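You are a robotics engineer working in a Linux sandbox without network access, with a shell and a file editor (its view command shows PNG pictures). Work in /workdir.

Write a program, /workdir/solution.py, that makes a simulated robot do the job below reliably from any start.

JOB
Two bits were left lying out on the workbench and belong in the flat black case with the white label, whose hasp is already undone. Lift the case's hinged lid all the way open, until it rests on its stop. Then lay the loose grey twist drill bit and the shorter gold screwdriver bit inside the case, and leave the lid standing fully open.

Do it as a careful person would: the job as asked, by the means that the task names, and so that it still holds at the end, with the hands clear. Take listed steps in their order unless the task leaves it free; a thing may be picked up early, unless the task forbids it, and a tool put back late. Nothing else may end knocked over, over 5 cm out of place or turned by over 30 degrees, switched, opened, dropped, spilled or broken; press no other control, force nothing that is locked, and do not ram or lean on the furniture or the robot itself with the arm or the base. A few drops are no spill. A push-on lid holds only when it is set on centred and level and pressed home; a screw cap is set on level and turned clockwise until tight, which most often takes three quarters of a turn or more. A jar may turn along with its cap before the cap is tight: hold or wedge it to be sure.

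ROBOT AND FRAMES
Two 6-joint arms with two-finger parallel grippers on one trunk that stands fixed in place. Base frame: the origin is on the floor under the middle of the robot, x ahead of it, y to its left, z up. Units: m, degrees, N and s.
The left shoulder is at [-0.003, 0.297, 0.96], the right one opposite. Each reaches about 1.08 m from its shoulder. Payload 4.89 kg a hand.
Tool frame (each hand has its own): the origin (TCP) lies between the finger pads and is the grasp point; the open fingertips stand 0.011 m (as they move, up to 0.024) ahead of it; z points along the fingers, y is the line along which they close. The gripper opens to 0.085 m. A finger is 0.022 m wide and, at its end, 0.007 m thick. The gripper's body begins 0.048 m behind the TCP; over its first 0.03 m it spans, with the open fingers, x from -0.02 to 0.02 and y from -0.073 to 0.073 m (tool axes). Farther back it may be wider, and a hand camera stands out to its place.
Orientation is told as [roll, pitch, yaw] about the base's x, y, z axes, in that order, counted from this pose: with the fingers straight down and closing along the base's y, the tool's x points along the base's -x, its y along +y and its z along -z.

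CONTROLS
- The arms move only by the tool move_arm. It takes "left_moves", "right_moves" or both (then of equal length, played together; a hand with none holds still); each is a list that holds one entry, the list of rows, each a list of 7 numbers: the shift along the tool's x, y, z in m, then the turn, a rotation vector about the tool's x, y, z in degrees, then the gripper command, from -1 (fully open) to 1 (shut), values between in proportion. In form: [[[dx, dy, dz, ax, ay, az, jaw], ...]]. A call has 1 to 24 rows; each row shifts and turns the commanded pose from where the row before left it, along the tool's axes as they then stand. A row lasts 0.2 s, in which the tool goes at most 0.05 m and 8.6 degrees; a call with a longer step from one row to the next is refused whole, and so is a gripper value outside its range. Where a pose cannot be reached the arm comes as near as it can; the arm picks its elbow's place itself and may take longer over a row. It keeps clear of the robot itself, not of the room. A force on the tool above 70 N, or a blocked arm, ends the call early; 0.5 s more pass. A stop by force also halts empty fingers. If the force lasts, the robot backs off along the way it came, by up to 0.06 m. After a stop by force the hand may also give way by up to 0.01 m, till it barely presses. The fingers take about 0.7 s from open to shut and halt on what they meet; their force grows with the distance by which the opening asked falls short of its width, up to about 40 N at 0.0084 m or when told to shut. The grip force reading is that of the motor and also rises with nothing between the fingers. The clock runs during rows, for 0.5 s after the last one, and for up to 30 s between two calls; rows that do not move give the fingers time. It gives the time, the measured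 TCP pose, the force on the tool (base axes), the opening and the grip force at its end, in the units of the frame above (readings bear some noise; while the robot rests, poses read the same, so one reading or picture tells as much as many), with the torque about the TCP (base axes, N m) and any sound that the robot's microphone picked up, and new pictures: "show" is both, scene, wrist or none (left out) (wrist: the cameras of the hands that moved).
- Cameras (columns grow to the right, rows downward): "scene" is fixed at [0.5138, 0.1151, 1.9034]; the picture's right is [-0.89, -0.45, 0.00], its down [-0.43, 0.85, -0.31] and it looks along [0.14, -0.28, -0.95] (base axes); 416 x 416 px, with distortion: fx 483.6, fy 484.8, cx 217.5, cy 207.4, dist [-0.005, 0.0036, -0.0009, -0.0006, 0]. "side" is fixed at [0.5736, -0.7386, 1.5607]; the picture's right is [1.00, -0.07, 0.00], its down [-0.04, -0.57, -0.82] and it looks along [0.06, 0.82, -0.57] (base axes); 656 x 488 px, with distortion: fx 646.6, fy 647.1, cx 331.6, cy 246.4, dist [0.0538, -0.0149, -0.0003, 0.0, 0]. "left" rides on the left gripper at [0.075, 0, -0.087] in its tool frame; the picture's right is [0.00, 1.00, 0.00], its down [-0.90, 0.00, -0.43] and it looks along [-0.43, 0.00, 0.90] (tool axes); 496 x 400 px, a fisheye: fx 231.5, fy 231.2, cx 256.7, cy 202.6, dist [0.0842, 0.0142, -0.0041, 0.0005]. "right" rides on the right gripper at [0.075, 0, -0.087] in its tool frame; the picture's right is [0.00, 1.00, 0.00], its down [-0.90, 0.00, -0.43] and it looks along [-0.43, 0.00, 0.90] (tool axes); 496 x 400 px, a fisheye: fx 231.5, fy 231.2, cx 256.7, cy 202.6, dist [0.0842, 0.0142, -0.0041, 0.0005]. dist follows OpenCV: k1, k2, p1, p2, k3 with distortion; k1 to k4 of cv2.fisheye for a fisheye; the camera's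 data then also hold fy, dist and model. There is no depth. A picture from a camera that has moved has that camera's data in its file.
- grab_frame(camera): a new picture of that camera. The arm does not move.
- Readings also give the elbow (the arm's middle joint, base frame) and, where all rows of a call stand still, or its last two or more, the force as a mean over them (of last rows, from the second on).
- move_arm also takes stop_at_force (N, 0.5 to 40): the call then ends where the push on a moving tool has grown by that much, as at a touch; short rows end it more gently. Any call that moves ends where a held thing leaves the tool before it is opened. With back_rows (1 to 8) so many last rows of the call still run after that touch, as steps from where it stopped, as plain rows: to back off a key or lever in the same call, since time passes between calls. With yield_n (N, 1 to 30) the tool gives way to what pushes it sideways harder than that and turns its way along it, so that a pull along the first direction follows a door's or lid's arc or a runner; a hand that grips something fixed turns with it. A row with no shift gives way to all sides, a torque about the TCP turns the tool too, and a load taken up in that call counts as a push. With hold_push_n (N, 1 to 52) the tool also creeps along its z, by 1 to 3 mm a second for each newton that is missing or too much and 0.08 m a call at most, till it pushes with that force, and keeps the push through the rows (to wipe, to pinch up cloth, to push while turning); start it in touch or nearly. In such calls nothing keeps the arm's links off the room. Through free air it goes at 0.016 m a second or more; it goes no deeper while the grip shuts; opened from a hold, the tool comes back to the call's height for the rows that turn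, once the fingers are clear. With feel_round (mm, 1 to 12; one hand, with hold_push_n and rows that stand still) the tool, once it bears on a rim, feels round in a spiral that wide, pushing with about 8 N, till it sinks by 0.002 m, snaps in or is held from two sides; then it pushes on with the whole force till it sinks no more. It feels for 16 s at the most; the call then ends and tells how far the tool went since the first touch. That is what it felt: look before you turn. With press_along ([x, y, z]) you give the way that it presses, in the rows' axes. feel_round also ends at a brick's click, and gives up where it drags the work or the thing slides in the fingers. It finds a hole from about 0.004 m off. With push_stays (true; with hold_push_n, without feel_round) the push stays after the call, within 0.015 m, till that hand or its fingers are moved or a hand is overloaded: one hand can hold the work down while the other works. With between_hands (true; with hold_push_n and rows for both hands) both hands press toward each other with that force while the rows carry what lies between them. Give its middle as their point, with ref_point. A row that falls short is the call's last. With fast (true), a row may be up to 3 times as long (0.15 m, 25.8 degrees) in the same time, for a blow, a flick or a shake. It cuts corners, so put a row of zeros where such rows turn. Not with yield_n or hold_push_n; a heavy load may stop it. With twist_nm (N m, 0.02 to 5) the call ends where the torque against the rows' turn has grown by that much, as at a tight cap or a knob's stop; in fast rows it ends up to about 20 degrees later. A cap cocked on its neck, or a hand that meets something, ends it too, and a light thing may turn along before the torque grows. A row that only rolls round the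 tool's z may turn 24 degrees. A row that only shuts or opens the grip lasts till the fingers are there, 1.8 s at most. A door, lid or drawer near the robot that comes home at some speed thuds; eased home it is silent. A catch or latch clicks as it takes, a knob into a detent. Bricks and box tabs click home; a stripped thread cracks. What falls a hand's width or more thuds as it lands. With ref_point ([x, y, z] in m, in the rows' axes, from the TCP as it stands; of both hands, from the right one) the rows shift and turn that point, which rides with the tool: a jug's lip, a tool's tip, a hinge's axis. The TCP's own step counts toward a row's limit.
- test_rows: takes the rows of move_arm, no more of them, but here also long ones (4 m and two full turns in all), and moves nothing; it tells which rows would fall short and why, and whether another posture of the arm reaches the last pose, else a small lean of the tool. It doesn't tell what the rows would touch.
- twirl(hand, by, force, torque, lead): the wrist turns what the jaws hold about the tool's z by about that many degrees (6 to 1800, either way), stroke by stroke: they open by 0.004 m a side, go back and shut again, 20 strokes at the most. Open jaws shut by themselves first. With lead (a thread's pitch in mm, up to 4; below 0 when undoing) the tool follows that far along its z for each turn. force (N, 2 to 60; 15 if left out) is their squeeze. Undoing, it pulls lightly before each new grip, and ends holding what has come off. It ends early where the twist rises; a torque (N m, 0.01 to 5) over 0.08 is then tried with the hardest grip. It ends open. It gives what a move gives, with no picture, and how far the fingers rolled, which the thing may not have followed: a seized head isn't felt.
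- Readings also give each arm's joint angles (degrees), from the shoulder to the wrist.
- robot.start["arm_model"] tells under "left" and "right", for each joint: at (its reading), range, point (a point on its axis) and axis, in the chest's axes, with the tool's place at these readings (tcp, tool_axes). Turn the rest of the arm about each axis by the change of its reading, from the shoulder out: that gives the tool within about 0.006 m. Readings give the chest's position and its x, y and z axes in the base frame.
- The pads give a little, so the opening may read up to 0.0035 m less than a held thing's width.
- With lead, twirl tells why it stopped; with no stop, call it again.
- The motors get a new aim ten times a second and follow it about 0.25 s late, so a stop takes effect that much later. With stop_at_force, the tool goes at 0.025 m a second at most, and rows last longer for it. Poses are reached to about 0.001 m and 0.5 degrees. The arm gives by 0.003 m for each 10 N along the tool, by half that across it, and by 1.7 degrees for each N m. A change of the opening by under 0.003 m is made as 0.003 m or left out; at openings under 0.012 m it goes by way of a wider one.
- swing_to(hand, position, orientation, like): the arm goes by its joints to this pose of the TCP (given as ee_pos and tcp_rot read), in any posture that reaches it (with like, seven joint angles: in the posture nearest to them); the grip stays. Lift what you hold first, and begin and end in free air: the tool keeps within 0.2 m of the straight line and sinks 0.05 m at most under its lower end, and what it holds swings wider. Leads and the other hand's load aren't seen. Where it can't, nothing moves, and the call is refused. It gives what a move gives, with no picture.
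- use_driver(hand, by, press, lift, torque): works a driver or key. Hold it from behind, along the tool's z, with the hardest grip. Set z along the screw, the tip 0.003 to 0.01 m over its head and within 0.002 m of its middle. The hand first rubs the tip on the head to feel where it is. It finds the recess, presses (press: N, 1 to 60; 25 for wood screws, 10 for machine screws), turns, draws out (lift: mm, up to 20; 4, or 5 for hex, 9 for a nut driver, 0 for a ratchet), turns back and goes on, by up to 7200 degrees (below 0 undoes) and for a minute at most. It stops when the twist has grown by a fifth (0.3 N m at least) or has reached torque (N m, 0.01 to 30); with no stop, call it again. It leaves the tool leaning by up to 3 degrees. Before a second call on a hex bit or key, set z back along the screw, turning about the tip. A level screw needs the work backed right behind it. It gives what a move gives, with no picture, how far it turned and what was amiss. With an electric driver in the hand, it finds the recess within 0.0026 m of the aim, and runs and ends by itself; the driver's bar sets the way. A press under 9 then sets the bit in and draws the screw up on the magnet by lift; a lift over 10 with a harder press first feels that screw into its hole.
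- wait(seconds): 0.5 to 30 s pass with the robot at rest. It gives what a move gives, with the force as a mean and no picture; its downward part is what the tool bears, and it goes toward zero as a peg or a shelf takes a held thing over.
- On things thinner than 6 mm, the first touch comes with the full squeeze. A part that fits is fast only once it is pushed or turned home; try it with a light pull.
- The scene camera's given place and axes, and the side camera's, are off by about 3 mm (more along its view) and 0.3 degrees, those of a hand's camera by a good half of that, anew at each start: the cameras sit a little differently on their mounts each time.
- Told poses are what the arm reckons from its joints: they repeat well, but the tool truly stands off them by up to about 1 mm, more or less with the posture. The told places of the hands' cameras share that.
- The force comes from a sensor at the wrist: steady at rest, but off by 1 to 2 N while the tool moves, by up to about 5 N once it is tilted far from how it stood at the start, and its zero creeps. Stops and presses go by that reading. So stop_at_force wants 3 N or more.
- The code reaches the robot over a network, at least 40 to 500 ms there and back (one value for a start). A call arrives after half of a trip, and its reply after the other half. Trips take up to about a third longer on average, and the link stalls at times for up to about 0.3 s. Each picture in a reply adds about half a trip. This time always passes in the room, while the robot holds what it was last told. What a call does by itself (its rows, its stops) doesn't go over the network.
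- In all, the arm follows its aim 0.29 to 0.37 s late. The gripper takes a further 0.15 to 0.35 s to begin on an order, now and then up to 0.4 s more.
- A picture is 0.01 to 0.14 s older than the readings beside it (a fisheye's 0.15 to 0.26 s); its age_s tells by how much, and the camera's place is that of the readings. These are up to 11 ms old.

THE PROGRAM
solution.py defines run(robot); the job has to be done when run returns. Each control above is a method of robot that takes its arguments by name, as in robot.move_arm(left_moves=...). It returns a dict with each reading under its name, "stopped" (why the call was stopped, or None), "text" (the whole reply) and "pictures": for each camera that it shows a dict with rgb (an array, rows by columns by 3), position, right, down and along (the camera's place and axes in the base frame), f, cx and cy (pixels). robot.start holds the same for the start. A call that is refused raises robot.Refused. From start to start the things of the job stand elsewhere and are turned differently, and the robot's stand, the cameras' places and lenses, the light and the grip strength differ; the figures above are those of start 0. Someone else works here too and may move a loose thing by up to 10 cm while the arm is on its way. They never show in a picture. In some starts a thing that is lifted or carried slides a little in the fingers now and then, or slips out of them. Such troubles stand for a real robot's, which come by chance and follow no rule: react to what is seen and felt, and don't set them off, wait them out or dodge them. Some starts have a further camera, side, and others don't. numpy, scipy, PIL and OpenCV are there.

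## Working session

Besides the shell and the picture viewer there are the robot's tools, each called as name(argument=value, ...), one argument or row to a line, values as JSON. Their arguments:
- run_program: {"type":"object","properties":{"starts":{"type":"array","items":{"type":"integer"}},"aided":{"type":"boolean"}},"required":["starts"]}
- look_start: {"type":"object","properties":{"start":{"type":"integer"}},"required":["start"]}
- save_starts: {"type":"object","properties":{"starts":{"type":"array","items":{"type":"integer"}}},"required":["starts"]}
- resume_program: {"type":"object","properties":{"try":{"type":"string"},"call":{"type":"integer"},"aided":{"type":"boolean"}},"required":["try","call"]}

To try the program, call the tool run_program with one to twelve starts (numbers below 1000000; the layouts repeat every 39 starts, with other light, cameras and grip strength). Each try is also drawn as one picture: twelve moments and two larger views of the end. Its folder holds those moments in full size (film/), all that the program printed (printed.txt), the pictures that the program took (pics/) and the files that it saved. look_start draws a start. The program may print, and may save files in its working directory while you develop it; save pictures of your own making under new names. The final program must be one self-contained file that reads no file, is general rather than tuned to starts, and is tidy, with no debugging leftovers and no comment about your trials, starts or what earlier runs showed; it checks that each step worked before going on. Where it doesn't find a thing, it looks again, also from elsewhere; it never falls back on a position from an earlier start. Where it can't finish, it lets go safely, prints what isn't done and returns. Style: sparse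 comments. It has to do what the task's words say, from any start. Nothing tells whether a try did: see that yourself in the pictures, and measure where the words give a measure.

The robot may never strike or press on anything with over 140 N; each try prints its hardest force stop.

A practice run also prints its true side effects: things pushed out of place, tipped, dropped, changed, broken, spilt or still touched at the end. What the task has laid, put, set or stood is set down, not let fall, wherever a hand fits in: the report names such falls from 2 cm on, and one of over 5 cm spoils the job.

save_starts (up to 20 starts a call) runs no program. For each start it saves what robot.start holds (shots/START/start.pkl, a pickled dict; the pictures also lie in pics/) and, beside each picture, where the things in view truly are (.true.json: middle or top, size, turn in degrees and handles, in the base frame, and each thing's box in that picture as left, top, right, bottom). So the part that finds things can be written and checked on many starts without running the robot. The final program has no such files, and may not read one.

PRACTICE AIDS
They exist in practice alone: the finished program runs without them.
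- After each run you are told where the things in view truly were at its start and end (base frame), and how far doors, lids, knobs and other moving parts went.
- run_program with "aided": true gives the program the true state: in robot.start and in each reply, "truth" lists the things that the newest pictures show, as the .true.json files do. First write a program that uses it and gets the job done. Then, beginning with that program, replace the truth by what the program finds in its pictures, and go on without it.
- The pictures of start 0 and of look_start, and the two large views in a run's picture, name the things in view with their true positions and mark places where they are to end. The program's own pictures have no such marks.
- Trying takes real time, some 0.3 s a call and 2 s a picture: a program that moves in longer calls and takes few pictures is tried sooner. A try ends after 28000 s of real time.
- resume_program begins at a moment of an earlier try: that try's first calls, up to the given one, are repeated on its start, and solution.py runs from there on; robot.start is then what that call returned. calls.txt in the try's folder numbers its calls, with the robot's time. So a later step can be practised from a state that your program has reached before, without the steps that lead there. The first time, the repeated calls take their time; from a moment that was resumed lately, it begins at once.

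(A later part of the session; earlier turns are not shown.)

View /workdir/v/a.jpg

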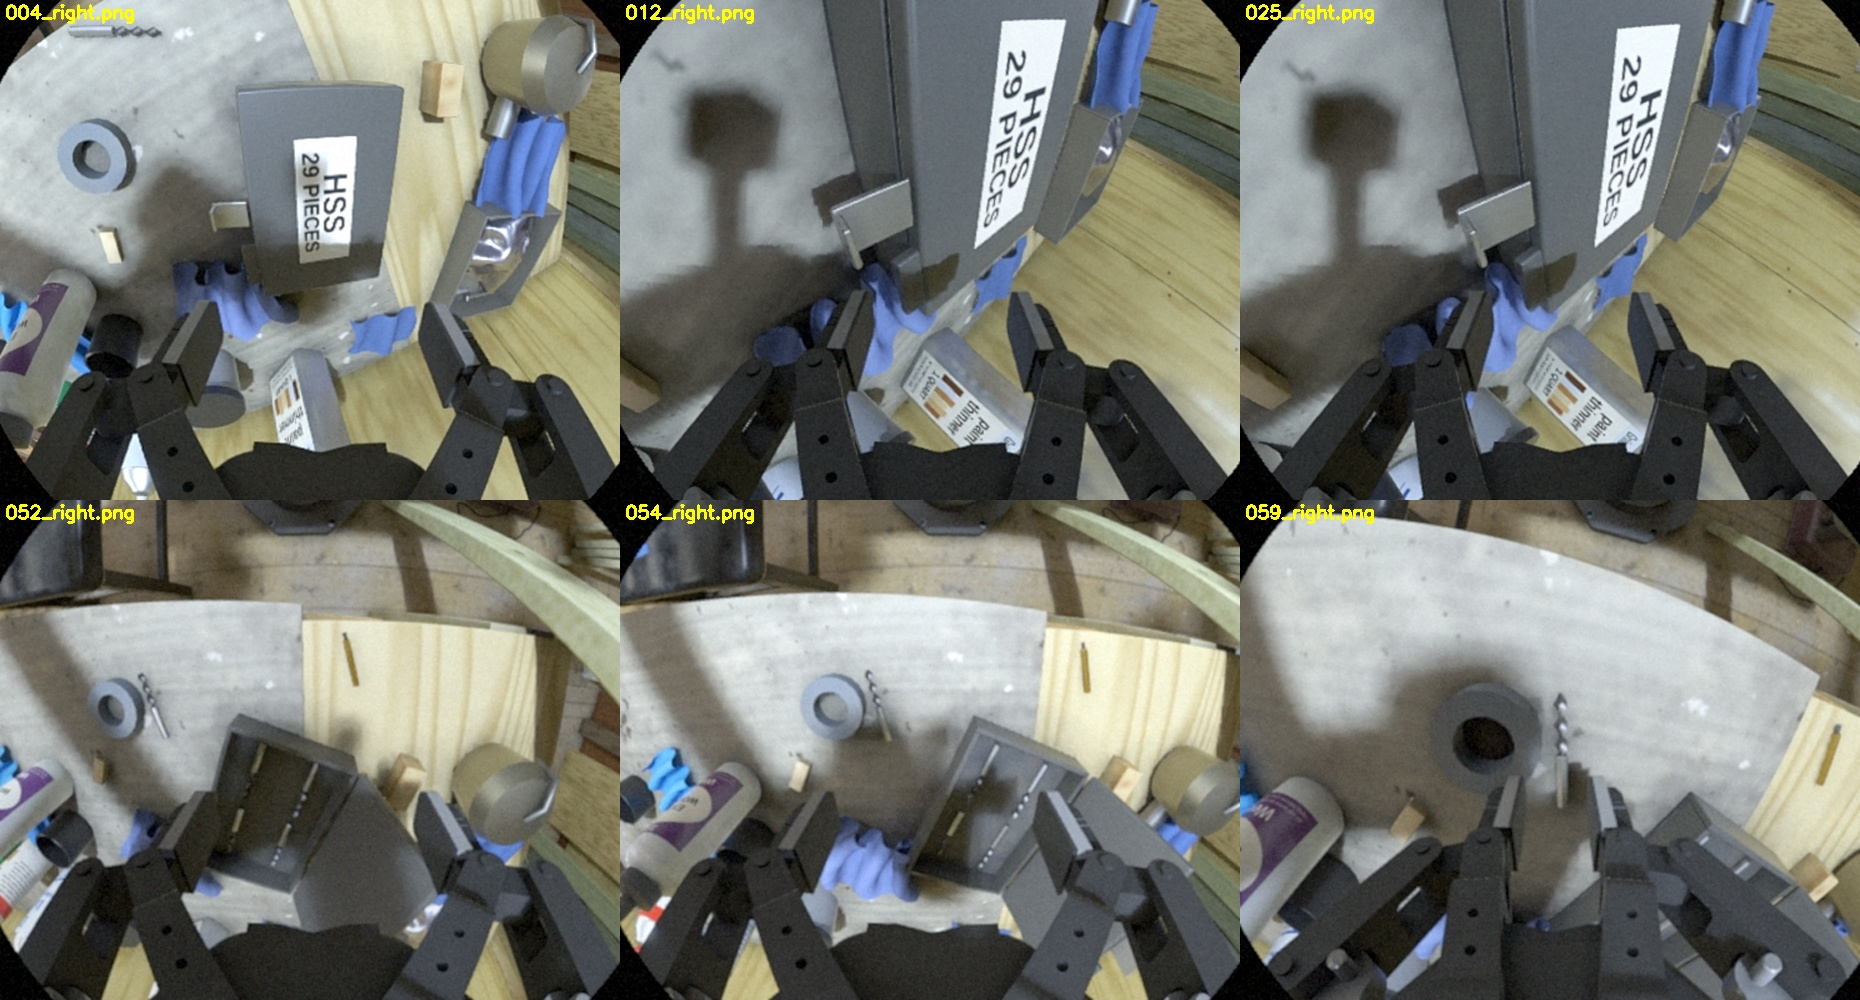

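```bash
cd /workdir && cat mk.sh && wc -l vis.py bits.py act.py dev.py && cat vis.py
```

```text
cat vis.py bits.py act.py $1 > solution.py && python3 -c "import solution" && wc -l solution.py
  248 vis.py
   75 bits.py
  365 act.py
   29 dev.py
  717 total
"""Open the drill bit case with the right hand and lay the two loose bits in it."""
from collections import namedtuple
from itertools import islice, product
from operator import attrgetter

import cv2
import numpy as np
from scipy.spatial.transform import Rotation

X, Y, Z = np.eye(3)
DOWN = np.diag([-1.0, 1.0, -1.0])
FULLY_OPEN = 0.085
SHOULDER = np.array([-0.003, -0.297, 0.96])
# Balls (x, y, z, radius) in the tool frame: fingers, knuckles, camera, wrist.
HAND_BULK = np.array([[0, 0.016, 0.01, 0.009], [0, -0.016, 0.01, 0.009], [0, 0.03, -0.03, 0.016],
                      [0, -0.03, -0.03, 0.016], [0, 0.045, -0.063, 0.021], [0, -0.045, -0.063, 0.021],
                      [0.075, 0, -0.097, 0.028], [0, 0, -0.12, 0.048], [0, 0, -0.18, 0.05]])
BENCH_GUESS = 0.9
CARRY_HEIGHT, SAFE_HEIGHT = 0.052, 0.165

# Case frame: origin on the bench under its middle, x along the hinge, y toward it.
BODY = np.array([[-0.099, -0.064, 0.0], [0.099, 0.064, 0.038]])
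HOLLOW = np.array([[-0.095, -0.060, 0.005], [0.095, 0.060, 0.038]])
LID = np.array([[-0.0995, -0.0655, 0.0395], [0.0995, 0.0625, 0.050]])
LABEL = np.array([[-0.060, -0.025, 0.050], [0.060, 0.025, 0.050]])
HINGE = np.array([0.0, 0.0646, 0.038])
LID_STOP = 110.0
FAIR_FIT, FIRM_FIT = 0.35, 0.39
SURVEY_POINTS = ((-0.14, 0.01, 0.19), (-0.10, -0.10, 0.19), (-0.19, 0.04, 0.19), (-0.19, -0.08, 0.19),
                 (-0.02, -0.12, 0.25), (-0.08, 0.0, 0.27))


def rot(axis, degrees):
    return Rotation.from_rotvec(np.multiply.outer(np.radians(degrees), axis)).as_matrix()


def fingertip(opening):
    """How far the fingertips stand ahead of the TCP."""
    return np.sqrt(0.0571 ** 2 - (opening / 2 - 0.0048) ** 2) * 0.93 - 0.0289


class Case(namedtuple("Case", "x y z yaw lid")):
    @property
    def axes(self):
        return rot(Z, self.yaw)

    def to_base(self, local):
        return np.asarray(local) @ self.axes.T + self[:3]

    def to_local(self, points):
        return (np.asarray(points) - self[:3]) @ self.axes


class View:
    """A picture, its camera model and a mask of the pixels that show the room."""

    def __init__(self, picture, hand=None):
        self.cam = picture
        self.position = np.asarray(picture["position"], float)
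        self.axes = np.array([picture[k] for k in ("right", "down", "along")], float)
        self.log = np.log(np.asarray(picture["rgb"], np.float32) + 12)
        rows, cols = np.indices(self.log.shape[:2])
        free = np.ones(rows.shape, np.uint8)
        if picture.get("model") == "fisheye":
            free[np.hypot(cols - picture["cx"], rows - picture["cy"]) > 1.18 * picture["f"]] = 0
        if hand is not None:
            tcp, axes, opening = hand
            tip, half = fingertip(opening), opening / 2
            parts = [(0.02, (-0.04, 0.04), (-0.08, -0.046))]
            for s in (-1, 1):
                parts.append((0.012, (s * (half - 0.001), s * (half + 0.010)), (-0.05, tip + 0.002)))
                parts.append((0.016, (s * half, s * 0.085), (-0.08, tip - 0.034)))
            for x, y, z in parts:
                corners = self.project(tcp + np.array(list(product((-x, x), y, z))) @ axes.T)
                cv2.fillConvexPoly(free, cv2.convexHull(corners.astype(np.int32)), 0)
        self.free = free.astype(np.float32)
        self._slopes = {}

    def project(self, points):
        c = self.cam
        k = c.get("dist", np.zeros(5))
        x, y, z = np.moveaxis(((points - self.position) @ self.axes.T).astype(np.float32), -1, 0)
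        if c.get("model") == "fisheye":
            r = np.hypot(x, y) + 1e-9
            angle = np.minimum(np.arctan2(r, z), 1.6)
            scale = angle * np.polyval([*k[3::-1], 1], angle ** 2) / r
            u, v = x * scale, y * scale
        else:
            x, y = x / np.maximum(z, 1e-3), y / np.maximum(z, 1e-3)
            r2 = np.minimum(x * x + y * y, 2)
            scale = np.polyval([k[4], k[1], k[0], 1], r2)
            u = x * scale + 2 * k[2] * x * y + k[3] * (r2 + 2 * x * x)
            v = y * scale + 2 * k[3] * x * y + k[2] * (r2 + 2 * y * y)
        return np.stack([c["cx"] + c["f"] * u, c["cy"] + c.get("fy", c["f"]) * v], -1).astype(np.float32)

    def plan(self, centre, half, step):
        """The level plane through centre as a square map: log colours, validity, points."""
        ticks = np.arange(-round(half / step), round(half / step) + 1) * step
        points = centre + ticks[None, :, None] * X + ticks[:, None, None] * Y
        pixels = self.project(points)
        return (cv2.remap(self.log, pixels, None, cv2.INTER_LINEAR, borderMode=cv2.BORDER_REPLICATE),
                cv2.remap(self.free, pixels, None, cv2.INTER_NEAREST), points)

    def slopes(self, blur):
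        """Gradients of brightness and of warmth, in units of a step's height."""
        if blur not in self._slopes:
            planes = np.dstack([self.log.mean(2), self.log[..., 0] - self.log[..., 2]])
            planes = cv2.GaussianBlur(planes, (0, 0), blur) * 2.5 * np.hypot(blur, 0.8)
            self._slopes[blur] = np.dstack([np.gradient(planes, axis=1), np.gradient(planes, axis=0)])
        return self._slopes[blur]


def peaks(score, count, radius):
    """The highest well separated maxima of a map, as (value, row, column)."""
    score, found = score.copy(), []
    for _ in range(count):
        _, value, _, (col, row) = cv2.minMaxLoc(score)
        found.append((value, row, col))
        cv2.circle(score, (col, row), radius, -9, -1)
    return found


def turned_grid(half, step, yaw):
    """Lengthwise and crosswise coordinates of a kernel's cells."""
    y, x = (np.indices((2 * half + 1,) * 2) - half) * step
    c, s = np.cos(np.radians(yaw)), np.sin(np.radians(yaw))
    return x * c + y * s, y * c - x * s


def spot_labels(view, centre, half):
    """Likely places of the shut case: a white label on a dark lid on a lighter bench."""
    step, reach = 0.004, 35
    image, valid, points = view.plan(centre + LID[1, 2] * Z, half, step)
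    grey = image.min(2)
    yaws, scores = np.arange(-90, 90, 6), []
    for yaw in yaws:
        u, v = np.abs(turned_grid(reach, step, yaw))
        label, lid = np.maximum(u - LABEL[1, 0], v - LABEL[1, 1]), np.maximum(u - LID[1, 0], v - LID[1, 1])

        def mean(source, part):
            return cv2.filter2D(source, -1, np.float32(part / part.sum()), borderType=cv2.BORDER_CONSTANT)

        margin = (label > 0.006) & (lid < -0.006)
        dark = mean(grey, margin)
        rough = np.sqrt(np.maximum(mean(grey * grey, margin) - dark * dark, 0))
        contrast = mean(grey, label < -0.002) - dark
        scores.append(np.where(mean(valid, lid < 0) > 0.8, contrast / (rough + 0.25), 0))
    best = np.argmax(scores, 0)
    return [Case(*points[row, col, :2], centre[2], yaws[best[row, col]], 0.0)
            for _, row, col in peaks(np.max(scores, 0), 3, 15)]


def facing_front(case, view):
    """Turn a shut case round if need be: the label's long line of print is on the hasp's side."""
    grid = np.stack(np.meshgrid(np.r_[-46:-32, 33:47], np.arange(8, 20), [50]), -1)[:, :, 0] / 1000
    ink = [np.abs(np.diff(cv2.remap(view.log, view.project(case.to_base(grid * (1, s, 1))), None,
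                                    cv2.INTER_LINEAR), axis=1)).mean() for s in (-1, 1)]
    return case if ink[0] > ink[1] else case._replace(yaw=case.yaw % 360 - 180)


def box_edges(box, eye, inward=False):
    """Short pieces of those edges of a box that border a face turned to the eye."""
    facing = np.array([eye < box[0], eye > box[1]]) ^ inward
    if inward:
        facing[1, 2] = False
    pieces = []
    for along in range(3):
        a, b = (along + 1) % 3, (along + 2) % 3
        count = round((box[1, along] - box[0, along]) / 0.012)
        for i, j in product((0, 1), repeat=2):
            if count > 1 and (facing[i, a] or facing[j, b] or (inward and (2, 1) in ((a, i), (b, j)))):
                edge = np.empty((count, 2, 3))
                edge[..., a], edge[..., b] = box[i, a], box[j, b]
                edge[..., along] = np.linspace(*box[:, along], 2 * count + 1)[1::2, None] + (-0.002, 0.002)
                pieces.append(edge)
    return np.concatenate(pieces) if pieces else np.empty((0, 2, 3))


def hidden_by(box, points, eye):
    hits = (box[:, None] + [[[0.0008]], [[-0.0008]]] - eye) / (points - eye + 1e-12)
    enter, leave = hits.min(0).max(1), hits.max(0).min(1)
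    return (enter < leave) & (enter < 1)


def visible_edges(case, view):
    """Edge pieces of body and lid, each in its own frame, that this view should show."""
    swing = rot(X, -case.lid)
    eye = case.to_local(view.position)
    lid_eye = HINGE + (eye - HINGE) @ swing
    inner = box_edges(HOLLOW, eye, inward=True)
    middle = inner.mean(1)
    at_rim = middle + (eye - middle) * ((HOLLOW[1, 2] - middle[:, 2:]) / (eye[2] - middle[:, 2:]))
    body = np.concatenate([box_edges(BODY, eye), inner[(np.abs(at_rim) <= HOLLOW[1] + 1e-4).all(1)]])
    body = body[~hidden_by(LID, HINGE + (body.mean(1) - HINGE) @ swing, lid_eye)]
    lid = box_edges(LID, lid_eye)
    if lid_eye[2] > LID[1, 2] + 0.04:
        lid = np.concatenate([lid, box_edges(LABEL, lid_eye)])
    return body, lid[~hidden_by(BODY, HINGE + (lid.mean(1) - HINGE) @ swing.T, eye)]


def edge_support(poses, edges, view, blur):
    """For each pose, how well the picture's gradients agree with the edges (0 to 1)."""
    body, lid = (e.reshape(-1, 3) for e in edges)
    if len(body) + len(lid) < 40:
        return np.zeros(len(poses))
    lid = HINGE + (lid - HINGE) @ rot(X, poses[:, 4])
    local = np.concatenate([np.broadcast_to(body, (len(poses), *body.shape)), lid], 1)
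    ends = view.project(local @ rot(Z, -poses[:, 3]) + poses[:, None, :3])
    middle, run = (ends[:, ::2] + ends[:, 1::2]) / 2, ends[:, 1::2] - ends[:, ::2]
    run /= np.linalg.norm(run, axis=-1, keepdims=True) + 1e-6
    slope = cv2.remap(view.slopes(blur), middle, None, cv2.INTER_LINEAR)
    seen = cv2.remap(view.free, middle, None, cv2.INTER_NEAREST)
    across = np.linalg.norm(slope[..., :2] * run[..., 1:] - slope[..., 2:] * run[..., :1], axis=-1)
    along = np.linalg.norm(slope[..., :2] * run[..., :1] + slope[..., 2:] * run[..., 1:], axis=-1)
    sharp = np.maximum(across - 1.5 * along, 0)
    weight = seen + 0.25 * (1 - seen)
    return (weight * np.where(seen > 0, sharp / (sharp + 0.2), 0.2)).sum(1) / weight.sum(1)


def fit_case(view, guess, spread):
    """Shrinking random search for the case's pose and lid angle; gives (support, case)."""
    rng = np.random.default_rng(0)
    mean, cov = np.array(guess, float), np.diag(np.square(spread)) + 1e-14 * np.eye(5)
    for blur in (3.0,) * 2 + (1.6,) * 3 + (0.8,) * 7:
        poses = np.vstack([mean, rng.multivariate_normal(mean, cov, 300)])
        poses[:, 4] = np.maximum(poses[:, 4], 0)
        support = edge_support(poses, visible_edges(Case(*mean), view), view, blur)
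        elite = poses[np.argsort(-support)[:25]]
        mean, cov = elite[:10].mean(0), 0.2 * cov + 0.8 * np.cov(elite.T)
    return support.max(), Case(*mean)


def find_shut_case(view, centre, half):
    support, case = max(fit_case(view, guess, (0.006, 0.006, 0.007, 3, 0)) for guess in spot_labels(view, centre, half))
    return case if support > 0.45 else None


def track_case(view, case, lids):
    """Measure a case that was seen before; None if it is not within about 10 cm."""
    def refine(guess):
        return fit_case(view, guess, (0.005, 0.005, 0, 2, 8 if guess.lid else 0))

    support, found = max(refine(case._replace(lid=lid)) for lid in lids)
    if support < FIRM_FIT:
        wide = [fit_case(view, case._replace(x=case.x + dx, y=case.y + dy), (0.02, 0.02, 0, 10, 0))
                for dx, dy in product((-0.09, -0.045, 0, 0.045, 0.09), repeat=2)]
        support, found = max([(support, found)] + [refine(guess._replace(lid=lid)) for _, guess in sorted(wide)[-2:] for lid in lids])
    return found if support > FAIR_FIT else None
```

```bash
cd /workdir && cat bits.py && cat dev.py
```

```text
def strip(plane, u0, u1, v0, v1):
    """For each cell of a 1 mm map, the mean over a rectangle given relative to it."""
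    return np.roll(cv2.blur(plane, (u1 - u0 + 1, v1 - v0 + 1)), (-((v0 + v1 + 1) // 2), -((u0 + u1 + 1) // 2)), (0, 1))


def ridge(plane, u0, u1, core):
    """How much a piece of line stands out over the stronger of its two flanks."""
    flank = strip(plane, u0, u1, -2, 2)
    return strip(plane, u0, u1, -core, core) - np.maximum(np.roll(flank, core + 5, 0), np.roll(flank, -core - 5, 0))


def all_of(*scores):
    return (np.mean(scores, 0) + np.min(scores, 0)) / 2


def gold_bit_score(grey, warmth):
    """A warm bar, 45 mm long, that does not go on beyond its ends."""
    bar = all_of(*(ridge(warmth, u - 7, u + 7, 2) for u in (-15, 0, 15)))
    beyond = np.maximum(ridge(warmth, -34, -26, 2), ridge(warmth, 26, 34, 2))
    return bar - np.maximum(beyond, 0)


def drill_bit_score(grey, warmth):
    """Three glinting twists in line with a smooth shank, 75 mm in all."""
    across, along = (g / (g + 0.04) for g in np.abs(np.gradient(grey)))
    spot = strip(grey, -1, 1, -2, 2)
    glint = np.clip(spot - np.maximum(np.roll(spot, 4, 1), np.roll(spot, -4, 1)), 0, 0.25)
    twist = np.tanh((ridge(along, -6, 6, 3) + glint) / 0.4)
    smooth = np.tanh(ridge(across - along, -5, 5, 4) / 0.25)
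    flute = all_of(*(np.roll(twist, -u, 1) for u in (6, 19, 32)))
    shank = np.mean([np.roll(smooth, -u, 1) for u in (-32, -20, -8)], 0)
    return flute * (1 + shank) / 2


BitKind = namedtuple("BitKind", "name score width faint clear slot has_lookalikes")
BITS = (BitKind("drill bit", drill_bit_score, width=0.008, faint=0.30, clear=0.50, slot=0.03, has_lookalikes=True),
        BitKind("screwdriver bit", gold_bit_score, width=0.006, faint=0.18, clear=0.26, slot=-0.05, has_lookalikes=False))
Sighting = namedtuple("Sighting", "score point yaw")


def spot_bits(view, kind, centre, reach, yaws=range(0, 360, 6), allowed=None):
    """The best matches for a bit lying level with centre and within reach of it."""
    image, valid, points = view.plan(centre, reach + 0.05, 0.001)
    planes = cv2.GaussianBlur(np.dstack([image.mean(2), image[..., 0] - image[..., 2], valid]), (0, 0), 0.6)
    middle, scores = (len(valid) - 1) / 2, []
    for yaw in yaws:
        turn = cv2.getRotationMatrix2D((middle, middle), float(yaw), 1)
        grey, warmth, seen = cv2.split(cv2.warpAffine(planes, turn, valid.shape))
        score = kind.score(grey, warmth) * (strip(seen, -30, 30, -6, 6) > 0.95)
        scores.append(cv2.warpAffine(score, turn, valid.shape, flags=cv2.INTER_LINEAR | cv2.WARP_INVERSE_MAP))
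    keep = np.linalg.norm(points - centre, axis=-1) < reach
    if allowed:
        keep &= allowed(points)
    best = np.argmax(scores, 0)
    return [Sighting(value, points[row, col], yaws[best[row, col]])
            for value, row, col in peaks(np.where(keep, np.max(scores, 0), np.float32(-1)), 5, 40)]


def spot_again(view, kind, bit):
    return spot_bits(view, kind, bit.point, 0.007, bit.yaw + np.arange(-8, 9, 2))[0]


def agreed_bit(views, kind, centre, allowed):
    """A bit that the newest view and an earlier one show at the same place, or None."""
    found = []
    for bit in spot_bits(views[-1], kind, centre, 0.3, allowed=allowed):
        pair = (spot_again(views[-1], kind, bit),
                max((spot_again(view, kind, bit) for view in views[:-1]), key=attrgetter("score")))
        bit = Sighting(*(np.mean(values, 0) for values in zip(*pair)))
        ends = bit.point + np.outer((-0.025, 0.025), rot(Z, bit.yaw)[:, 0])
        if bit.score > kind.clear and min(s.score for s in pair) > kind.faint and allowed(ends).all():
            found.append(bit)
    return max(found, key=attrgetter("score"), default=None)


def _wrap(owner, name, show):
    get = owner.__getitem__ if isinstance(owner, dict) else lambda n: getattr(owner, n)
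    f = get(name)
    def g(*a, **k):
        r = f(*a, **k)
        t = show(r, *a, **k)
        if t: print(t, end=' ')
        return r
    owner.__setitem__(name, g) if isinstance(owner, dict) else setattr(owner, name, g)
def _c(c): return 'None' if c is None else f'({c.x:.3f},{c.y:.3f},{c.z:.3f},{c.yaw:.0f},{c.lid:.0f})'
def _b(b): return 'None' if b is None else f'({b.score:.2f},{b.point[0]:.3f},{b.point[1]:.3f},{b.yaw:.0f})'
_read = Hand.read
def _r(self, reply):
    self.last = reply
    return _read(self, reply)
Hand.read = _r
_wrap(Job, 'find_case', lambda r, j: 'case' + _c(j.case))
_wrap(Job, 'measure_case', lambda r, j: f'lid{j.case.lid:.0f}' + (_c(j.case) if has_moved(j.first_place, j.case) else ''))
_wrap(globals(), 'track_case', lambda r, v, c, l: 'TRACK' + _c(r) if r is None or has_moved(c, r) else '')
_wrap(globals(), 'agreed_bit', lambda r, *a: _b(r))
_wrap(globals(), 'spot_again', lambda r, v, k, b: f'h{r.score:.2f}' if v.position[2] < 1.1 else '')
_wrap(Hand, 'lower_onto', lambda r, h, l: f'gap{r*1000:.0f}')
_wrap(Hand, 'follow', lambda r, h, *w, **k: '' if r or k.get('touch') == 4 else f'STOP[{str(h.last["stopped"])[:60]} {((h.pose.point-w[-1].point)*1000).round()} op{h.pose.opening}]')
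_wrap(Job, 'pick', lambda r, j, *a: f'pick={r}/{j.hand.pose.opening}' + (f'/lean{j.grasp_lean},{np.degrees(j.grasp.axes[2,1]):.0f}' if j.grasp_lean or abs(j.grasp.axes[2,1]) > .01 else ''))
_wrap(Job, 'lay', lambda r, *a: '' if r else 'LAYFAIL')
_wrap(Job, 'lies_in_case', lambda r, j, k: f'in={r}' + ('(2nd)' if j.hand.pose.point[2] > 1.05 else ''))
_wrap(Hand, 'can_reach', lambda r, *a: '' if r else 'x')
```

```bash
cd /workdir && cat act.py
```

```text
class Unfinished(Exception):
    pass


class Pose(namedtuple("Pose", "point axes opening")):
    @property
    def tip_height(self):
        """The height of the fingertips' lowest corner."""
        return self.point[2] - np.abs(self.axes[2]) @ (0.011, self.opening / 2 + 0.007, fingertip(self.opening))

    @property
    def bulk(self):
        return self.point + HAND_BULK[:, :3] @ self.axes.T

    def shifted(self, vector):
        return self._replace(point=self.point + vector)

    def withdrawn(self, distance):
        return self.shifted(-distance * self.axes[:, 2])

    def tips_at(self, height):
        return self.shifted((height - self.tip_height) * Z)

    def raised_to(self, height):
        """Up, and drawn in toward the shoulder so that it stays within reach."""
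        inward = (SHOULDER - self.point) * (1, 1, 0)
        return self.shifted(max(height - self.tip_height, 0) * (Z + 0.6 * inward / np.linalg.norm(inward)))


def leaning(sideways, forward):
    """Fingers down, then pointed so many degrees to the left and ahead."""
    return rot(X, sideways) @ rot(Y, -forward) @ DOWN


def by_case(case, point, axes, opening=FULLY_OPEN):
    return Pose(case.to_base(point), case.axes @ axes, opening)


def on_lid_arc(case, angle, along, radius, opening):
    """The pose that puts a corner of the lower fingertip on a circle round the hinge."""
    axes = leaning(45, 25)
    corner = HINGE + rot(X, -angle) @ (along, -radius, 0)
    return by_case(case, corner - axes @ (0.011, -opening / 2, fingertip(opening)), axes, opening)


def has_moved(before, after):
    return np.hypot(after.x - before.x, after.y - before.y) > 0.008 or abs(after.yaw - before.yaw) > 4


def crowding(case, poses):
    """By how much the hand comes nearer than 12 mm to the case or its lid."""
    centres = case.to_local([pose.bulk for pose in poses])
    gaps = [np.linalg.norm(points - np.clip(points, *box), axis=-1) - HAND_BULK[:, 3]
            for points, box in ((centres, BODY), (HINGE + (centres - HINGE) @ rot(X, -case.lid), LID))]
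    return max(0.012 - np.min(gaps), 0)


def grasps(case, bit, opening):
    """Ways to take a bit, as (pose, forward lean): the plain and roomy ones first."""
    options = []
    for half_turn, skew, lean in product((0, 180), (0, -15, 15, -30, 30), (0, 12, 24)):
        axes = rot(Z, bit.yaw + half_turn + skew) @ leaning(0, lean)
        pose = Pose(bit.point - fingertip(opening) * axes[:, 2], axes, opening).tips_at(case.z)
        behind_lid = max(np.max(case.to_local(pose.bulk)[:, 1] + HAND_BULK[:, 3]) - 0.16, 0)
        camera_outward = axes[:2, 0] @ (pose.point - SHOULDER)[:2]
        cost = (abs(skew) / 20 + lean / 15 + camera_outward + 150 * behind_lid
                + 250 * crowding(case, [pose.shifted(z * Z) for z in np.linspace(0, CARRY_HEIGHT, 4)]))
        if lean == 0 or camera_outward < 0.1:
            options.append((cost, pose, lean))
    return [option[1:] for option in sorted(options, key=lambda option: option[0])]


class Hand:
    """One arm, commanded by poses in the base frame."""

    def __init__(self, robot, side):
        self.robot, self.side = robot, side
        self.read(robot.start)
        self.aim = self.pose._replace(opening=FULLY_OPEN)

    def read(self, reply):
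        turn = Rotation.from_euler("xyz", reply[f"{self.side}_tcp_rot"], degrees=True)
        self.pose = Pose(np.array(reply[f"{self.side}_ee_pos"]), turn.as_matrix() @ DOWN, reply[f"{self.side}_opening"])
        return reply

    def steps(self, way, step):
        for a, b in zip((self.aim, *way), way):
            shift, turn = b.point - a.point, Rotation.from_matrix(a.axes.T @ b.axes).as_rotvec()
            count = int(max(np.linalg.norm(shift) / step, np.degrees(np.linalg.norm(turn)) / 7) + 0.999) or 1
            for share in np.arange(1, count + 1) / count:
                yield Pose(a.point + share * shift, a.axes @ Rotation.from_rotvec(share * turn).as_matrix(), b.opening)

    def moves(self, poses):
        rows = [np.r_[(b.point - a.point) @ a.axes, Rotation.from_matrix(a.axes.T @ b.axes).as_rotvec(degrees=True),
                      1 - 2 * b.opening / FULLY_OPEN].tolist() for a, b in zip((self.aim, *poses), poses)]
        return {f"{self.side}_moves": [rows]}

    def can_reach(self, *way):
        return f"{self.side} hand would fall short" not in self.robot.test_rows(**self.moves(way))

    def follow(self, *way, step=0.04, touch=None):
        """Go through the poses; False if a touch, a slip or the arm's reach ended it early."""
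        steps = list(self.steps(way, step))
        options = {"stop_at_force": touch} if touch else {}
        for first in range(0, len(steps), 24):
            part = steps[first:first + 24]
            reply = self.read(self.robot.move_arm(**self.moves(part), **options))
            self.aim = part[-1]
            if reply["stopped"] or np.linalg.norm(self.pose.point - self.aim.point) > 0.008:
                self.aim = self.pose._replace(opening=self.aim.opening)
                return False
        return True

    def set_opening(self, opening):
        self.follow(self.aim._replace(opening=opening))

    def lower_onto(self, level):
        """Feel down toward a level; gives how far over it the fingertips stopped."""
        if self.follow(self.aim.tips_at(level + 0.012), step=0.003, touch=6):
            for _ in range(2):
                self.follow(self.aim.tips_at(level - 0.011), step=0.001, touch=4)
                if self.pose.tip_height < level + 0.005:
                    break
        gap = self.pose.tip_height - level
        self.follow(self.aim._replace(point=self.pose.point + 0.001 * Z))
        return gap

    def holds(self, kind):
        return self.aim.opening == 0 and abs(self.pose.opening - kind.width) < 0.0035

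    def look(self):
        return View(self.robot.grab_frame(camera=self.side)["pictures"][self.side], self.pose)


class Job:
    def __init__(self, robot):
        self.robot = robot
        self.hand = Hand(robot, "right")
        self.rest = self.hand.aim
        self.case = self.first_place = self.grasp = None
        self.grasp_lean = 0

    def park_left_hand(self):
        Hand(self.robot, "left").follow(Pose(np.array([0.33, 0.27, 1.32]), DOWN, FULLY_OPEN))

    def search_views(self):
        for name in ("side", "scene"):
            if name in self.robot.start["pictures"]:
                yield View(self.robot.start["pictures"][name])
        for point, forward in (((0.50, -0.15, 1.28), 30), ((0.58, -0.02, 1.28), 20), ((0.55, -0.35, 1.30), 30)):
            self.hand.follow(Pose(np.array(point), leaning(0, forward), FULLY_OPEN))
            yield self.hand.look()

    def find_case(self):
        for view in self.search_views():
            case = find_shut_case(view, np.array([0.75, 0.0, BENCH_GUESS]), 0.5)
            if case:
                self.hand.follow(by_case(case, (-0.02, -0.05, 0.21), leaning(15, 12)))
                view = self.hand.look()
                case = find_shut_case(view, np.array(case[:3]), 0.2)
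            if case:
                self.case = self.first_place = self.feel_height(facing_front(case, view), view)
                return
        raise Unfinished("the case was not found")

    def feel_height(self, case, view):
        """One picture tells height poorly: touch the lid, then fit the case again at that level."""
        above = by_case(case, (-0.03, 0, 0), leaning(15, 12), 0.03).tips_at(case.z + LID[1, 2] + 0.025)
        self.hand.follow(above)
        gap = self.hand.lower_onto(case.z + LID[1, 2])
        self.hand.follow(above.shifted(0.03 * Z))
        if abs(gap) > 0.009:
            return case
        return fit_case(view, case._replace(z=case.z + gap), (0.004, 0.004, 0, 1, 0))[1]

    def measure_case(self):
        """Look at the case from above, for its place and for the angle of its lid."""
        for point, lean in (((-0.10, -0.03, 0.24), (15, 15)), ((-0.05, -0.07, 0.26), (20, 15)),
                            ((-0.14, -0.01, 0.30), (5, 20))):
            self.hand.follow(by_case(self.case, point, leaning(*lean)))
            case = track_case(self.hand.look(), self.case, (0, 20, 45, 65, 90, LID_STOP))
            if case:
                self.case = case
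                return
        raise Unfinished("the case was lost from sight")

    def lift_lid_by_tab(self):
        """Slip a fingertip under the lid's tab and swing the lid well over half way up."""
        def under_tab(angle):
            return on_lid_arc(self.case, angle, 0.044, 0.136 + 0.003 * max(angle, 0) / 65, 0.06)

        start = under_tab(self.case.lid - 6)
        if self.hand.follow(start.withdrawn(0.05).shifted(0.04 * Z), start.withdrawn(0.04)):
            seen = track_case(self.hand.look(), self.case, (self.case.lid,))
            if seen and not has_moved(self.case, seen):
                self.hand.follow(start, touch=6)
                if np.linalg.norm(self.hand.pose.point - start.point) < 0.008:
                    self.hand.follow(*map(under_tab, np.linspace(self.case.lid - 3, 65, 18)), under_tab(60))
        self.hand.follow(self.hand.aim.withdrawn(0.06))

    def push_lid_to_stop(self):
        """Push on the lid's inner face to a little past where its stop holds it."""
        def inside(angle):
            return on_lid_arc(self.case, angle, 0.0, 0.118, FULLY_OPEN)

        start = min(self.case.lid, 95) - 7
        if self.hand.follow(inside(start).withdrawn(0.08), inside(start), step=0.025):
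            self.hand.follow(*map(inside, np.r_[np.arange(start + 4, LID_STOP - 6, 4), LID_STOP + np.arange(-5, 4, 1.4)]))
            self.hand.follow(inside(LID_STOP - 5), step=0.004)
        self.hand.follow(self.hand.aim.withdrawn(0.08))

    def open_lid(self):
        for _ in range(8):
            if self.case.lid > LID_STOP - 5:
                return
            if self.case.lid < 50:
                self.lift_lid_by_tab()
            else:
                self.push_lid_to_stop()
            self.measure_case()
        raise Unfinished("the lid would not go to its stop")

    def check_lid(self):
        self.rise()
        self.measure_case()
        self.open_lid()

    def rise(self):
        clear = self.hand.aim.tips_at(max(self.hand.aim.tip_height, self.case.z + CARRY_HEIGHT))
        self.hand.follow(clear, clear.raised_to(self.case.z + SAFE_HEIGHT), step=0.03)

    def find_bit(self, kind):
        """Look over the bench from one place after another until two views agree on the bit."""
        def outside_case(points):
            return (np.abs(self.case.to_local(points)[..., :2]) > BODY[1, :2]).any(-1)

        views = []
        for point in SURVEY_POINTS:
            self.hand.follow(Pose(self.first_place.to_base(point), DOWN, FULLY_OPEN))
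            views.append(self.hand.look())
            centre = np.r_[self.hand.pose.point[:2], self.case.z + kind.width / 2]
            bit = agreed_bit(views, kind, centre, outside_case) if len(views) > 1 else None
            if bit:
                return bit
        return None

    def pick(self, kind, bit, misses):
        """Take a bit by its middle and lift it; after misses at one spot, try other grasps."""
        hand, bench = self.hand, self.case.z
        opening = 0.028 if misses < 2 else 0.02
        choices = (choice for choice in grasps(self.case, bit, opening)
                   if hand.can_reach(choice[0].tips_at(bench + CARRY_HEIGHT).raised_to(bench + SAFE_HEIGHT),
                                     choice[0].tips_at(bench + CARRY_HEIGHT), choice[0]))
        choices = list(islice(choices, max(misses - 1, 1)))
        if not choices:
            return False
        self.grasp, self.grasp_lean = choices[-1]
        hover = self.grasp.tips_at(bench + CARRY_HEIGHT)
        if not (hand.follow(hover.raised_to(bench + SAFE_HEIGHT)) and hand.follow(hover, touch=8)):
            return False
        if not misses and spot_again(hand.look(), kind, bit).score < kind.faint:
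            return False
        if hand.lower_onto(bench) > 0.009:
            return False
        hand.set_opening(0)
        if hand.holds(kind):
            hand.follow(hand.aim.tips_at(bench + CARRY_HEIGHT), step=0.012)
        if not hand.holds(kind):
            hand.set_opening(opening)
        return hand.holds(kind)

    def carry_to(self, end):
        """Go level to a pose, straight if the lid allows it, else round the case's near end."""
        start = self.hand.aim
        ways = [[end]]
        for back in (0, 0.03, 0.06):
            corner = start.shifted(-back * self.case.axes[:, 0])
            ways.append([corner, end.shifted(((corner.point - end.point) @ self.case.axes[:, 0]) * self.case.axes[:, 0]), end])
        self.hand.follow(*min(ways, key=lambda way: round(crowding(self.case, self.hand.steps(way, 0.01)), 3)), step=0.03)

    def lay(self, kind):
        """Carry the bit low and set it down along the middle of the case."""
        hand = self.hand
        for slot in kind.slot + np.array([0, -0.008, 0.008, -0.016]):
            axes = leaning(12, self.grasp_lean)
            over = by_case(self.case, slot * X - fingertip(0) * axes[:, 2], axes, 0).tips_at(self.case.z + CARRY_HEIGHT)
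            self.carry_to(over)
            if not hand.holds(kind):
                return False
            seen = track_case(hand.look(), self.case, (LID_STOP,))
            if seen and has_moved(self.case, seen):
                self.case = seen._replace(lid=self.case.lid)
                continue
            down = hand.lower_onto(self.case.z + HOLLOW[0, 2]) < 0.013 or not hand.holds(kind)
            if down:
                hand.set_opening(0.02)
            hand.follow(over._replace(opening=hand.aim.opening), step=0.015)
            if down:
                return True
        self.put_back()
        return False

    def put_back(self):
        self.carry_to(self.grasp._replace(opening=0).tips_at(self.case.z + CARRY_HEIGHT))
        self.hand.lower_onto(self.case.z)
        self.hand.set_opening(0.02)

    def lies_in_case(self, kind):
        """Whether the case shows such a bit in its middle lane, or askew elsewhere."""
        def within(half_width):
            return lambda points: (np.abs(self.case.to_local(points)[..., :2]) < (0.08, half_width)).all(-1)

        turns = np.arange(0, 360, 6)
        askew = turns[np.abs((turns + 90) % 180 - 90) > 15] if kind.has_lookalikes else turns
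        floor = self.case.to_base((0, 0, HOLLOW[0, 2] + kind.width / 2))
        for point in ((kind.slot + 0.03, -0.03, 0.12), (0.0, -0.04, 0.17)):
            self.hand.follow(by_case(self.case, point, leaning(20, 10), 0.05))
            view = self.hand.look()
            for yaws, half_width in ((turns, 0.018), (askew, HOLLOW[1, 1])):
                if spot_bits(view, kind, floor, 0.1, self.case.yaw + yaws, within(half_width))[0].score > kind.clear:
                    return True
        return False

    def stow(self, kind):
        tried = []
        self.rise()
        for _ in range(8):
            bit = self.find_bit(kind)
            if bit is None:
                return self.lies_in_case(kind)
            misses = sum(np.linalg.norm(bit.point - point) < 0.006 for point in tried)
            tried.append(bit.point)
            if self.pick(kind, bit, misses) and self.lay(kind) and self.lies_in_case(kind):
                return True
            self.check_lid()
        return False

    def withdraw(self):
        if self.hand.aim.opening == 0 and self.hand.pose.opening > 0.003:
            self.put_back()
        if self.case:
            self.rise()
        self.hand.follow(self.hand.aim.raised_to(self.rest.tip_height), self.rest)


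def run(robot):
    job = Job(robot)
    undone = ["open the lid", *(f"lay the {kind.name} in the case" for kind in BITS)]
    try:
        job.park_left_hand()
        job.find_case()
        job.open_lid()
        undone.remove("open the lid")
        for kind in BITS:
            if job.stow(kind):
                undone.remove(f"lay the {kind.name} in the case")
        undone.append("leave the lid fully open")
        job.check_lid()
        undone.pop()
    except Exception as trouble:
        print("Stopped:", trouble)
    job.withdraw()
    print("Not done: " + "; ".join(undone) if undone else "Done: the lid stands open and both bits lie in the case.")
```

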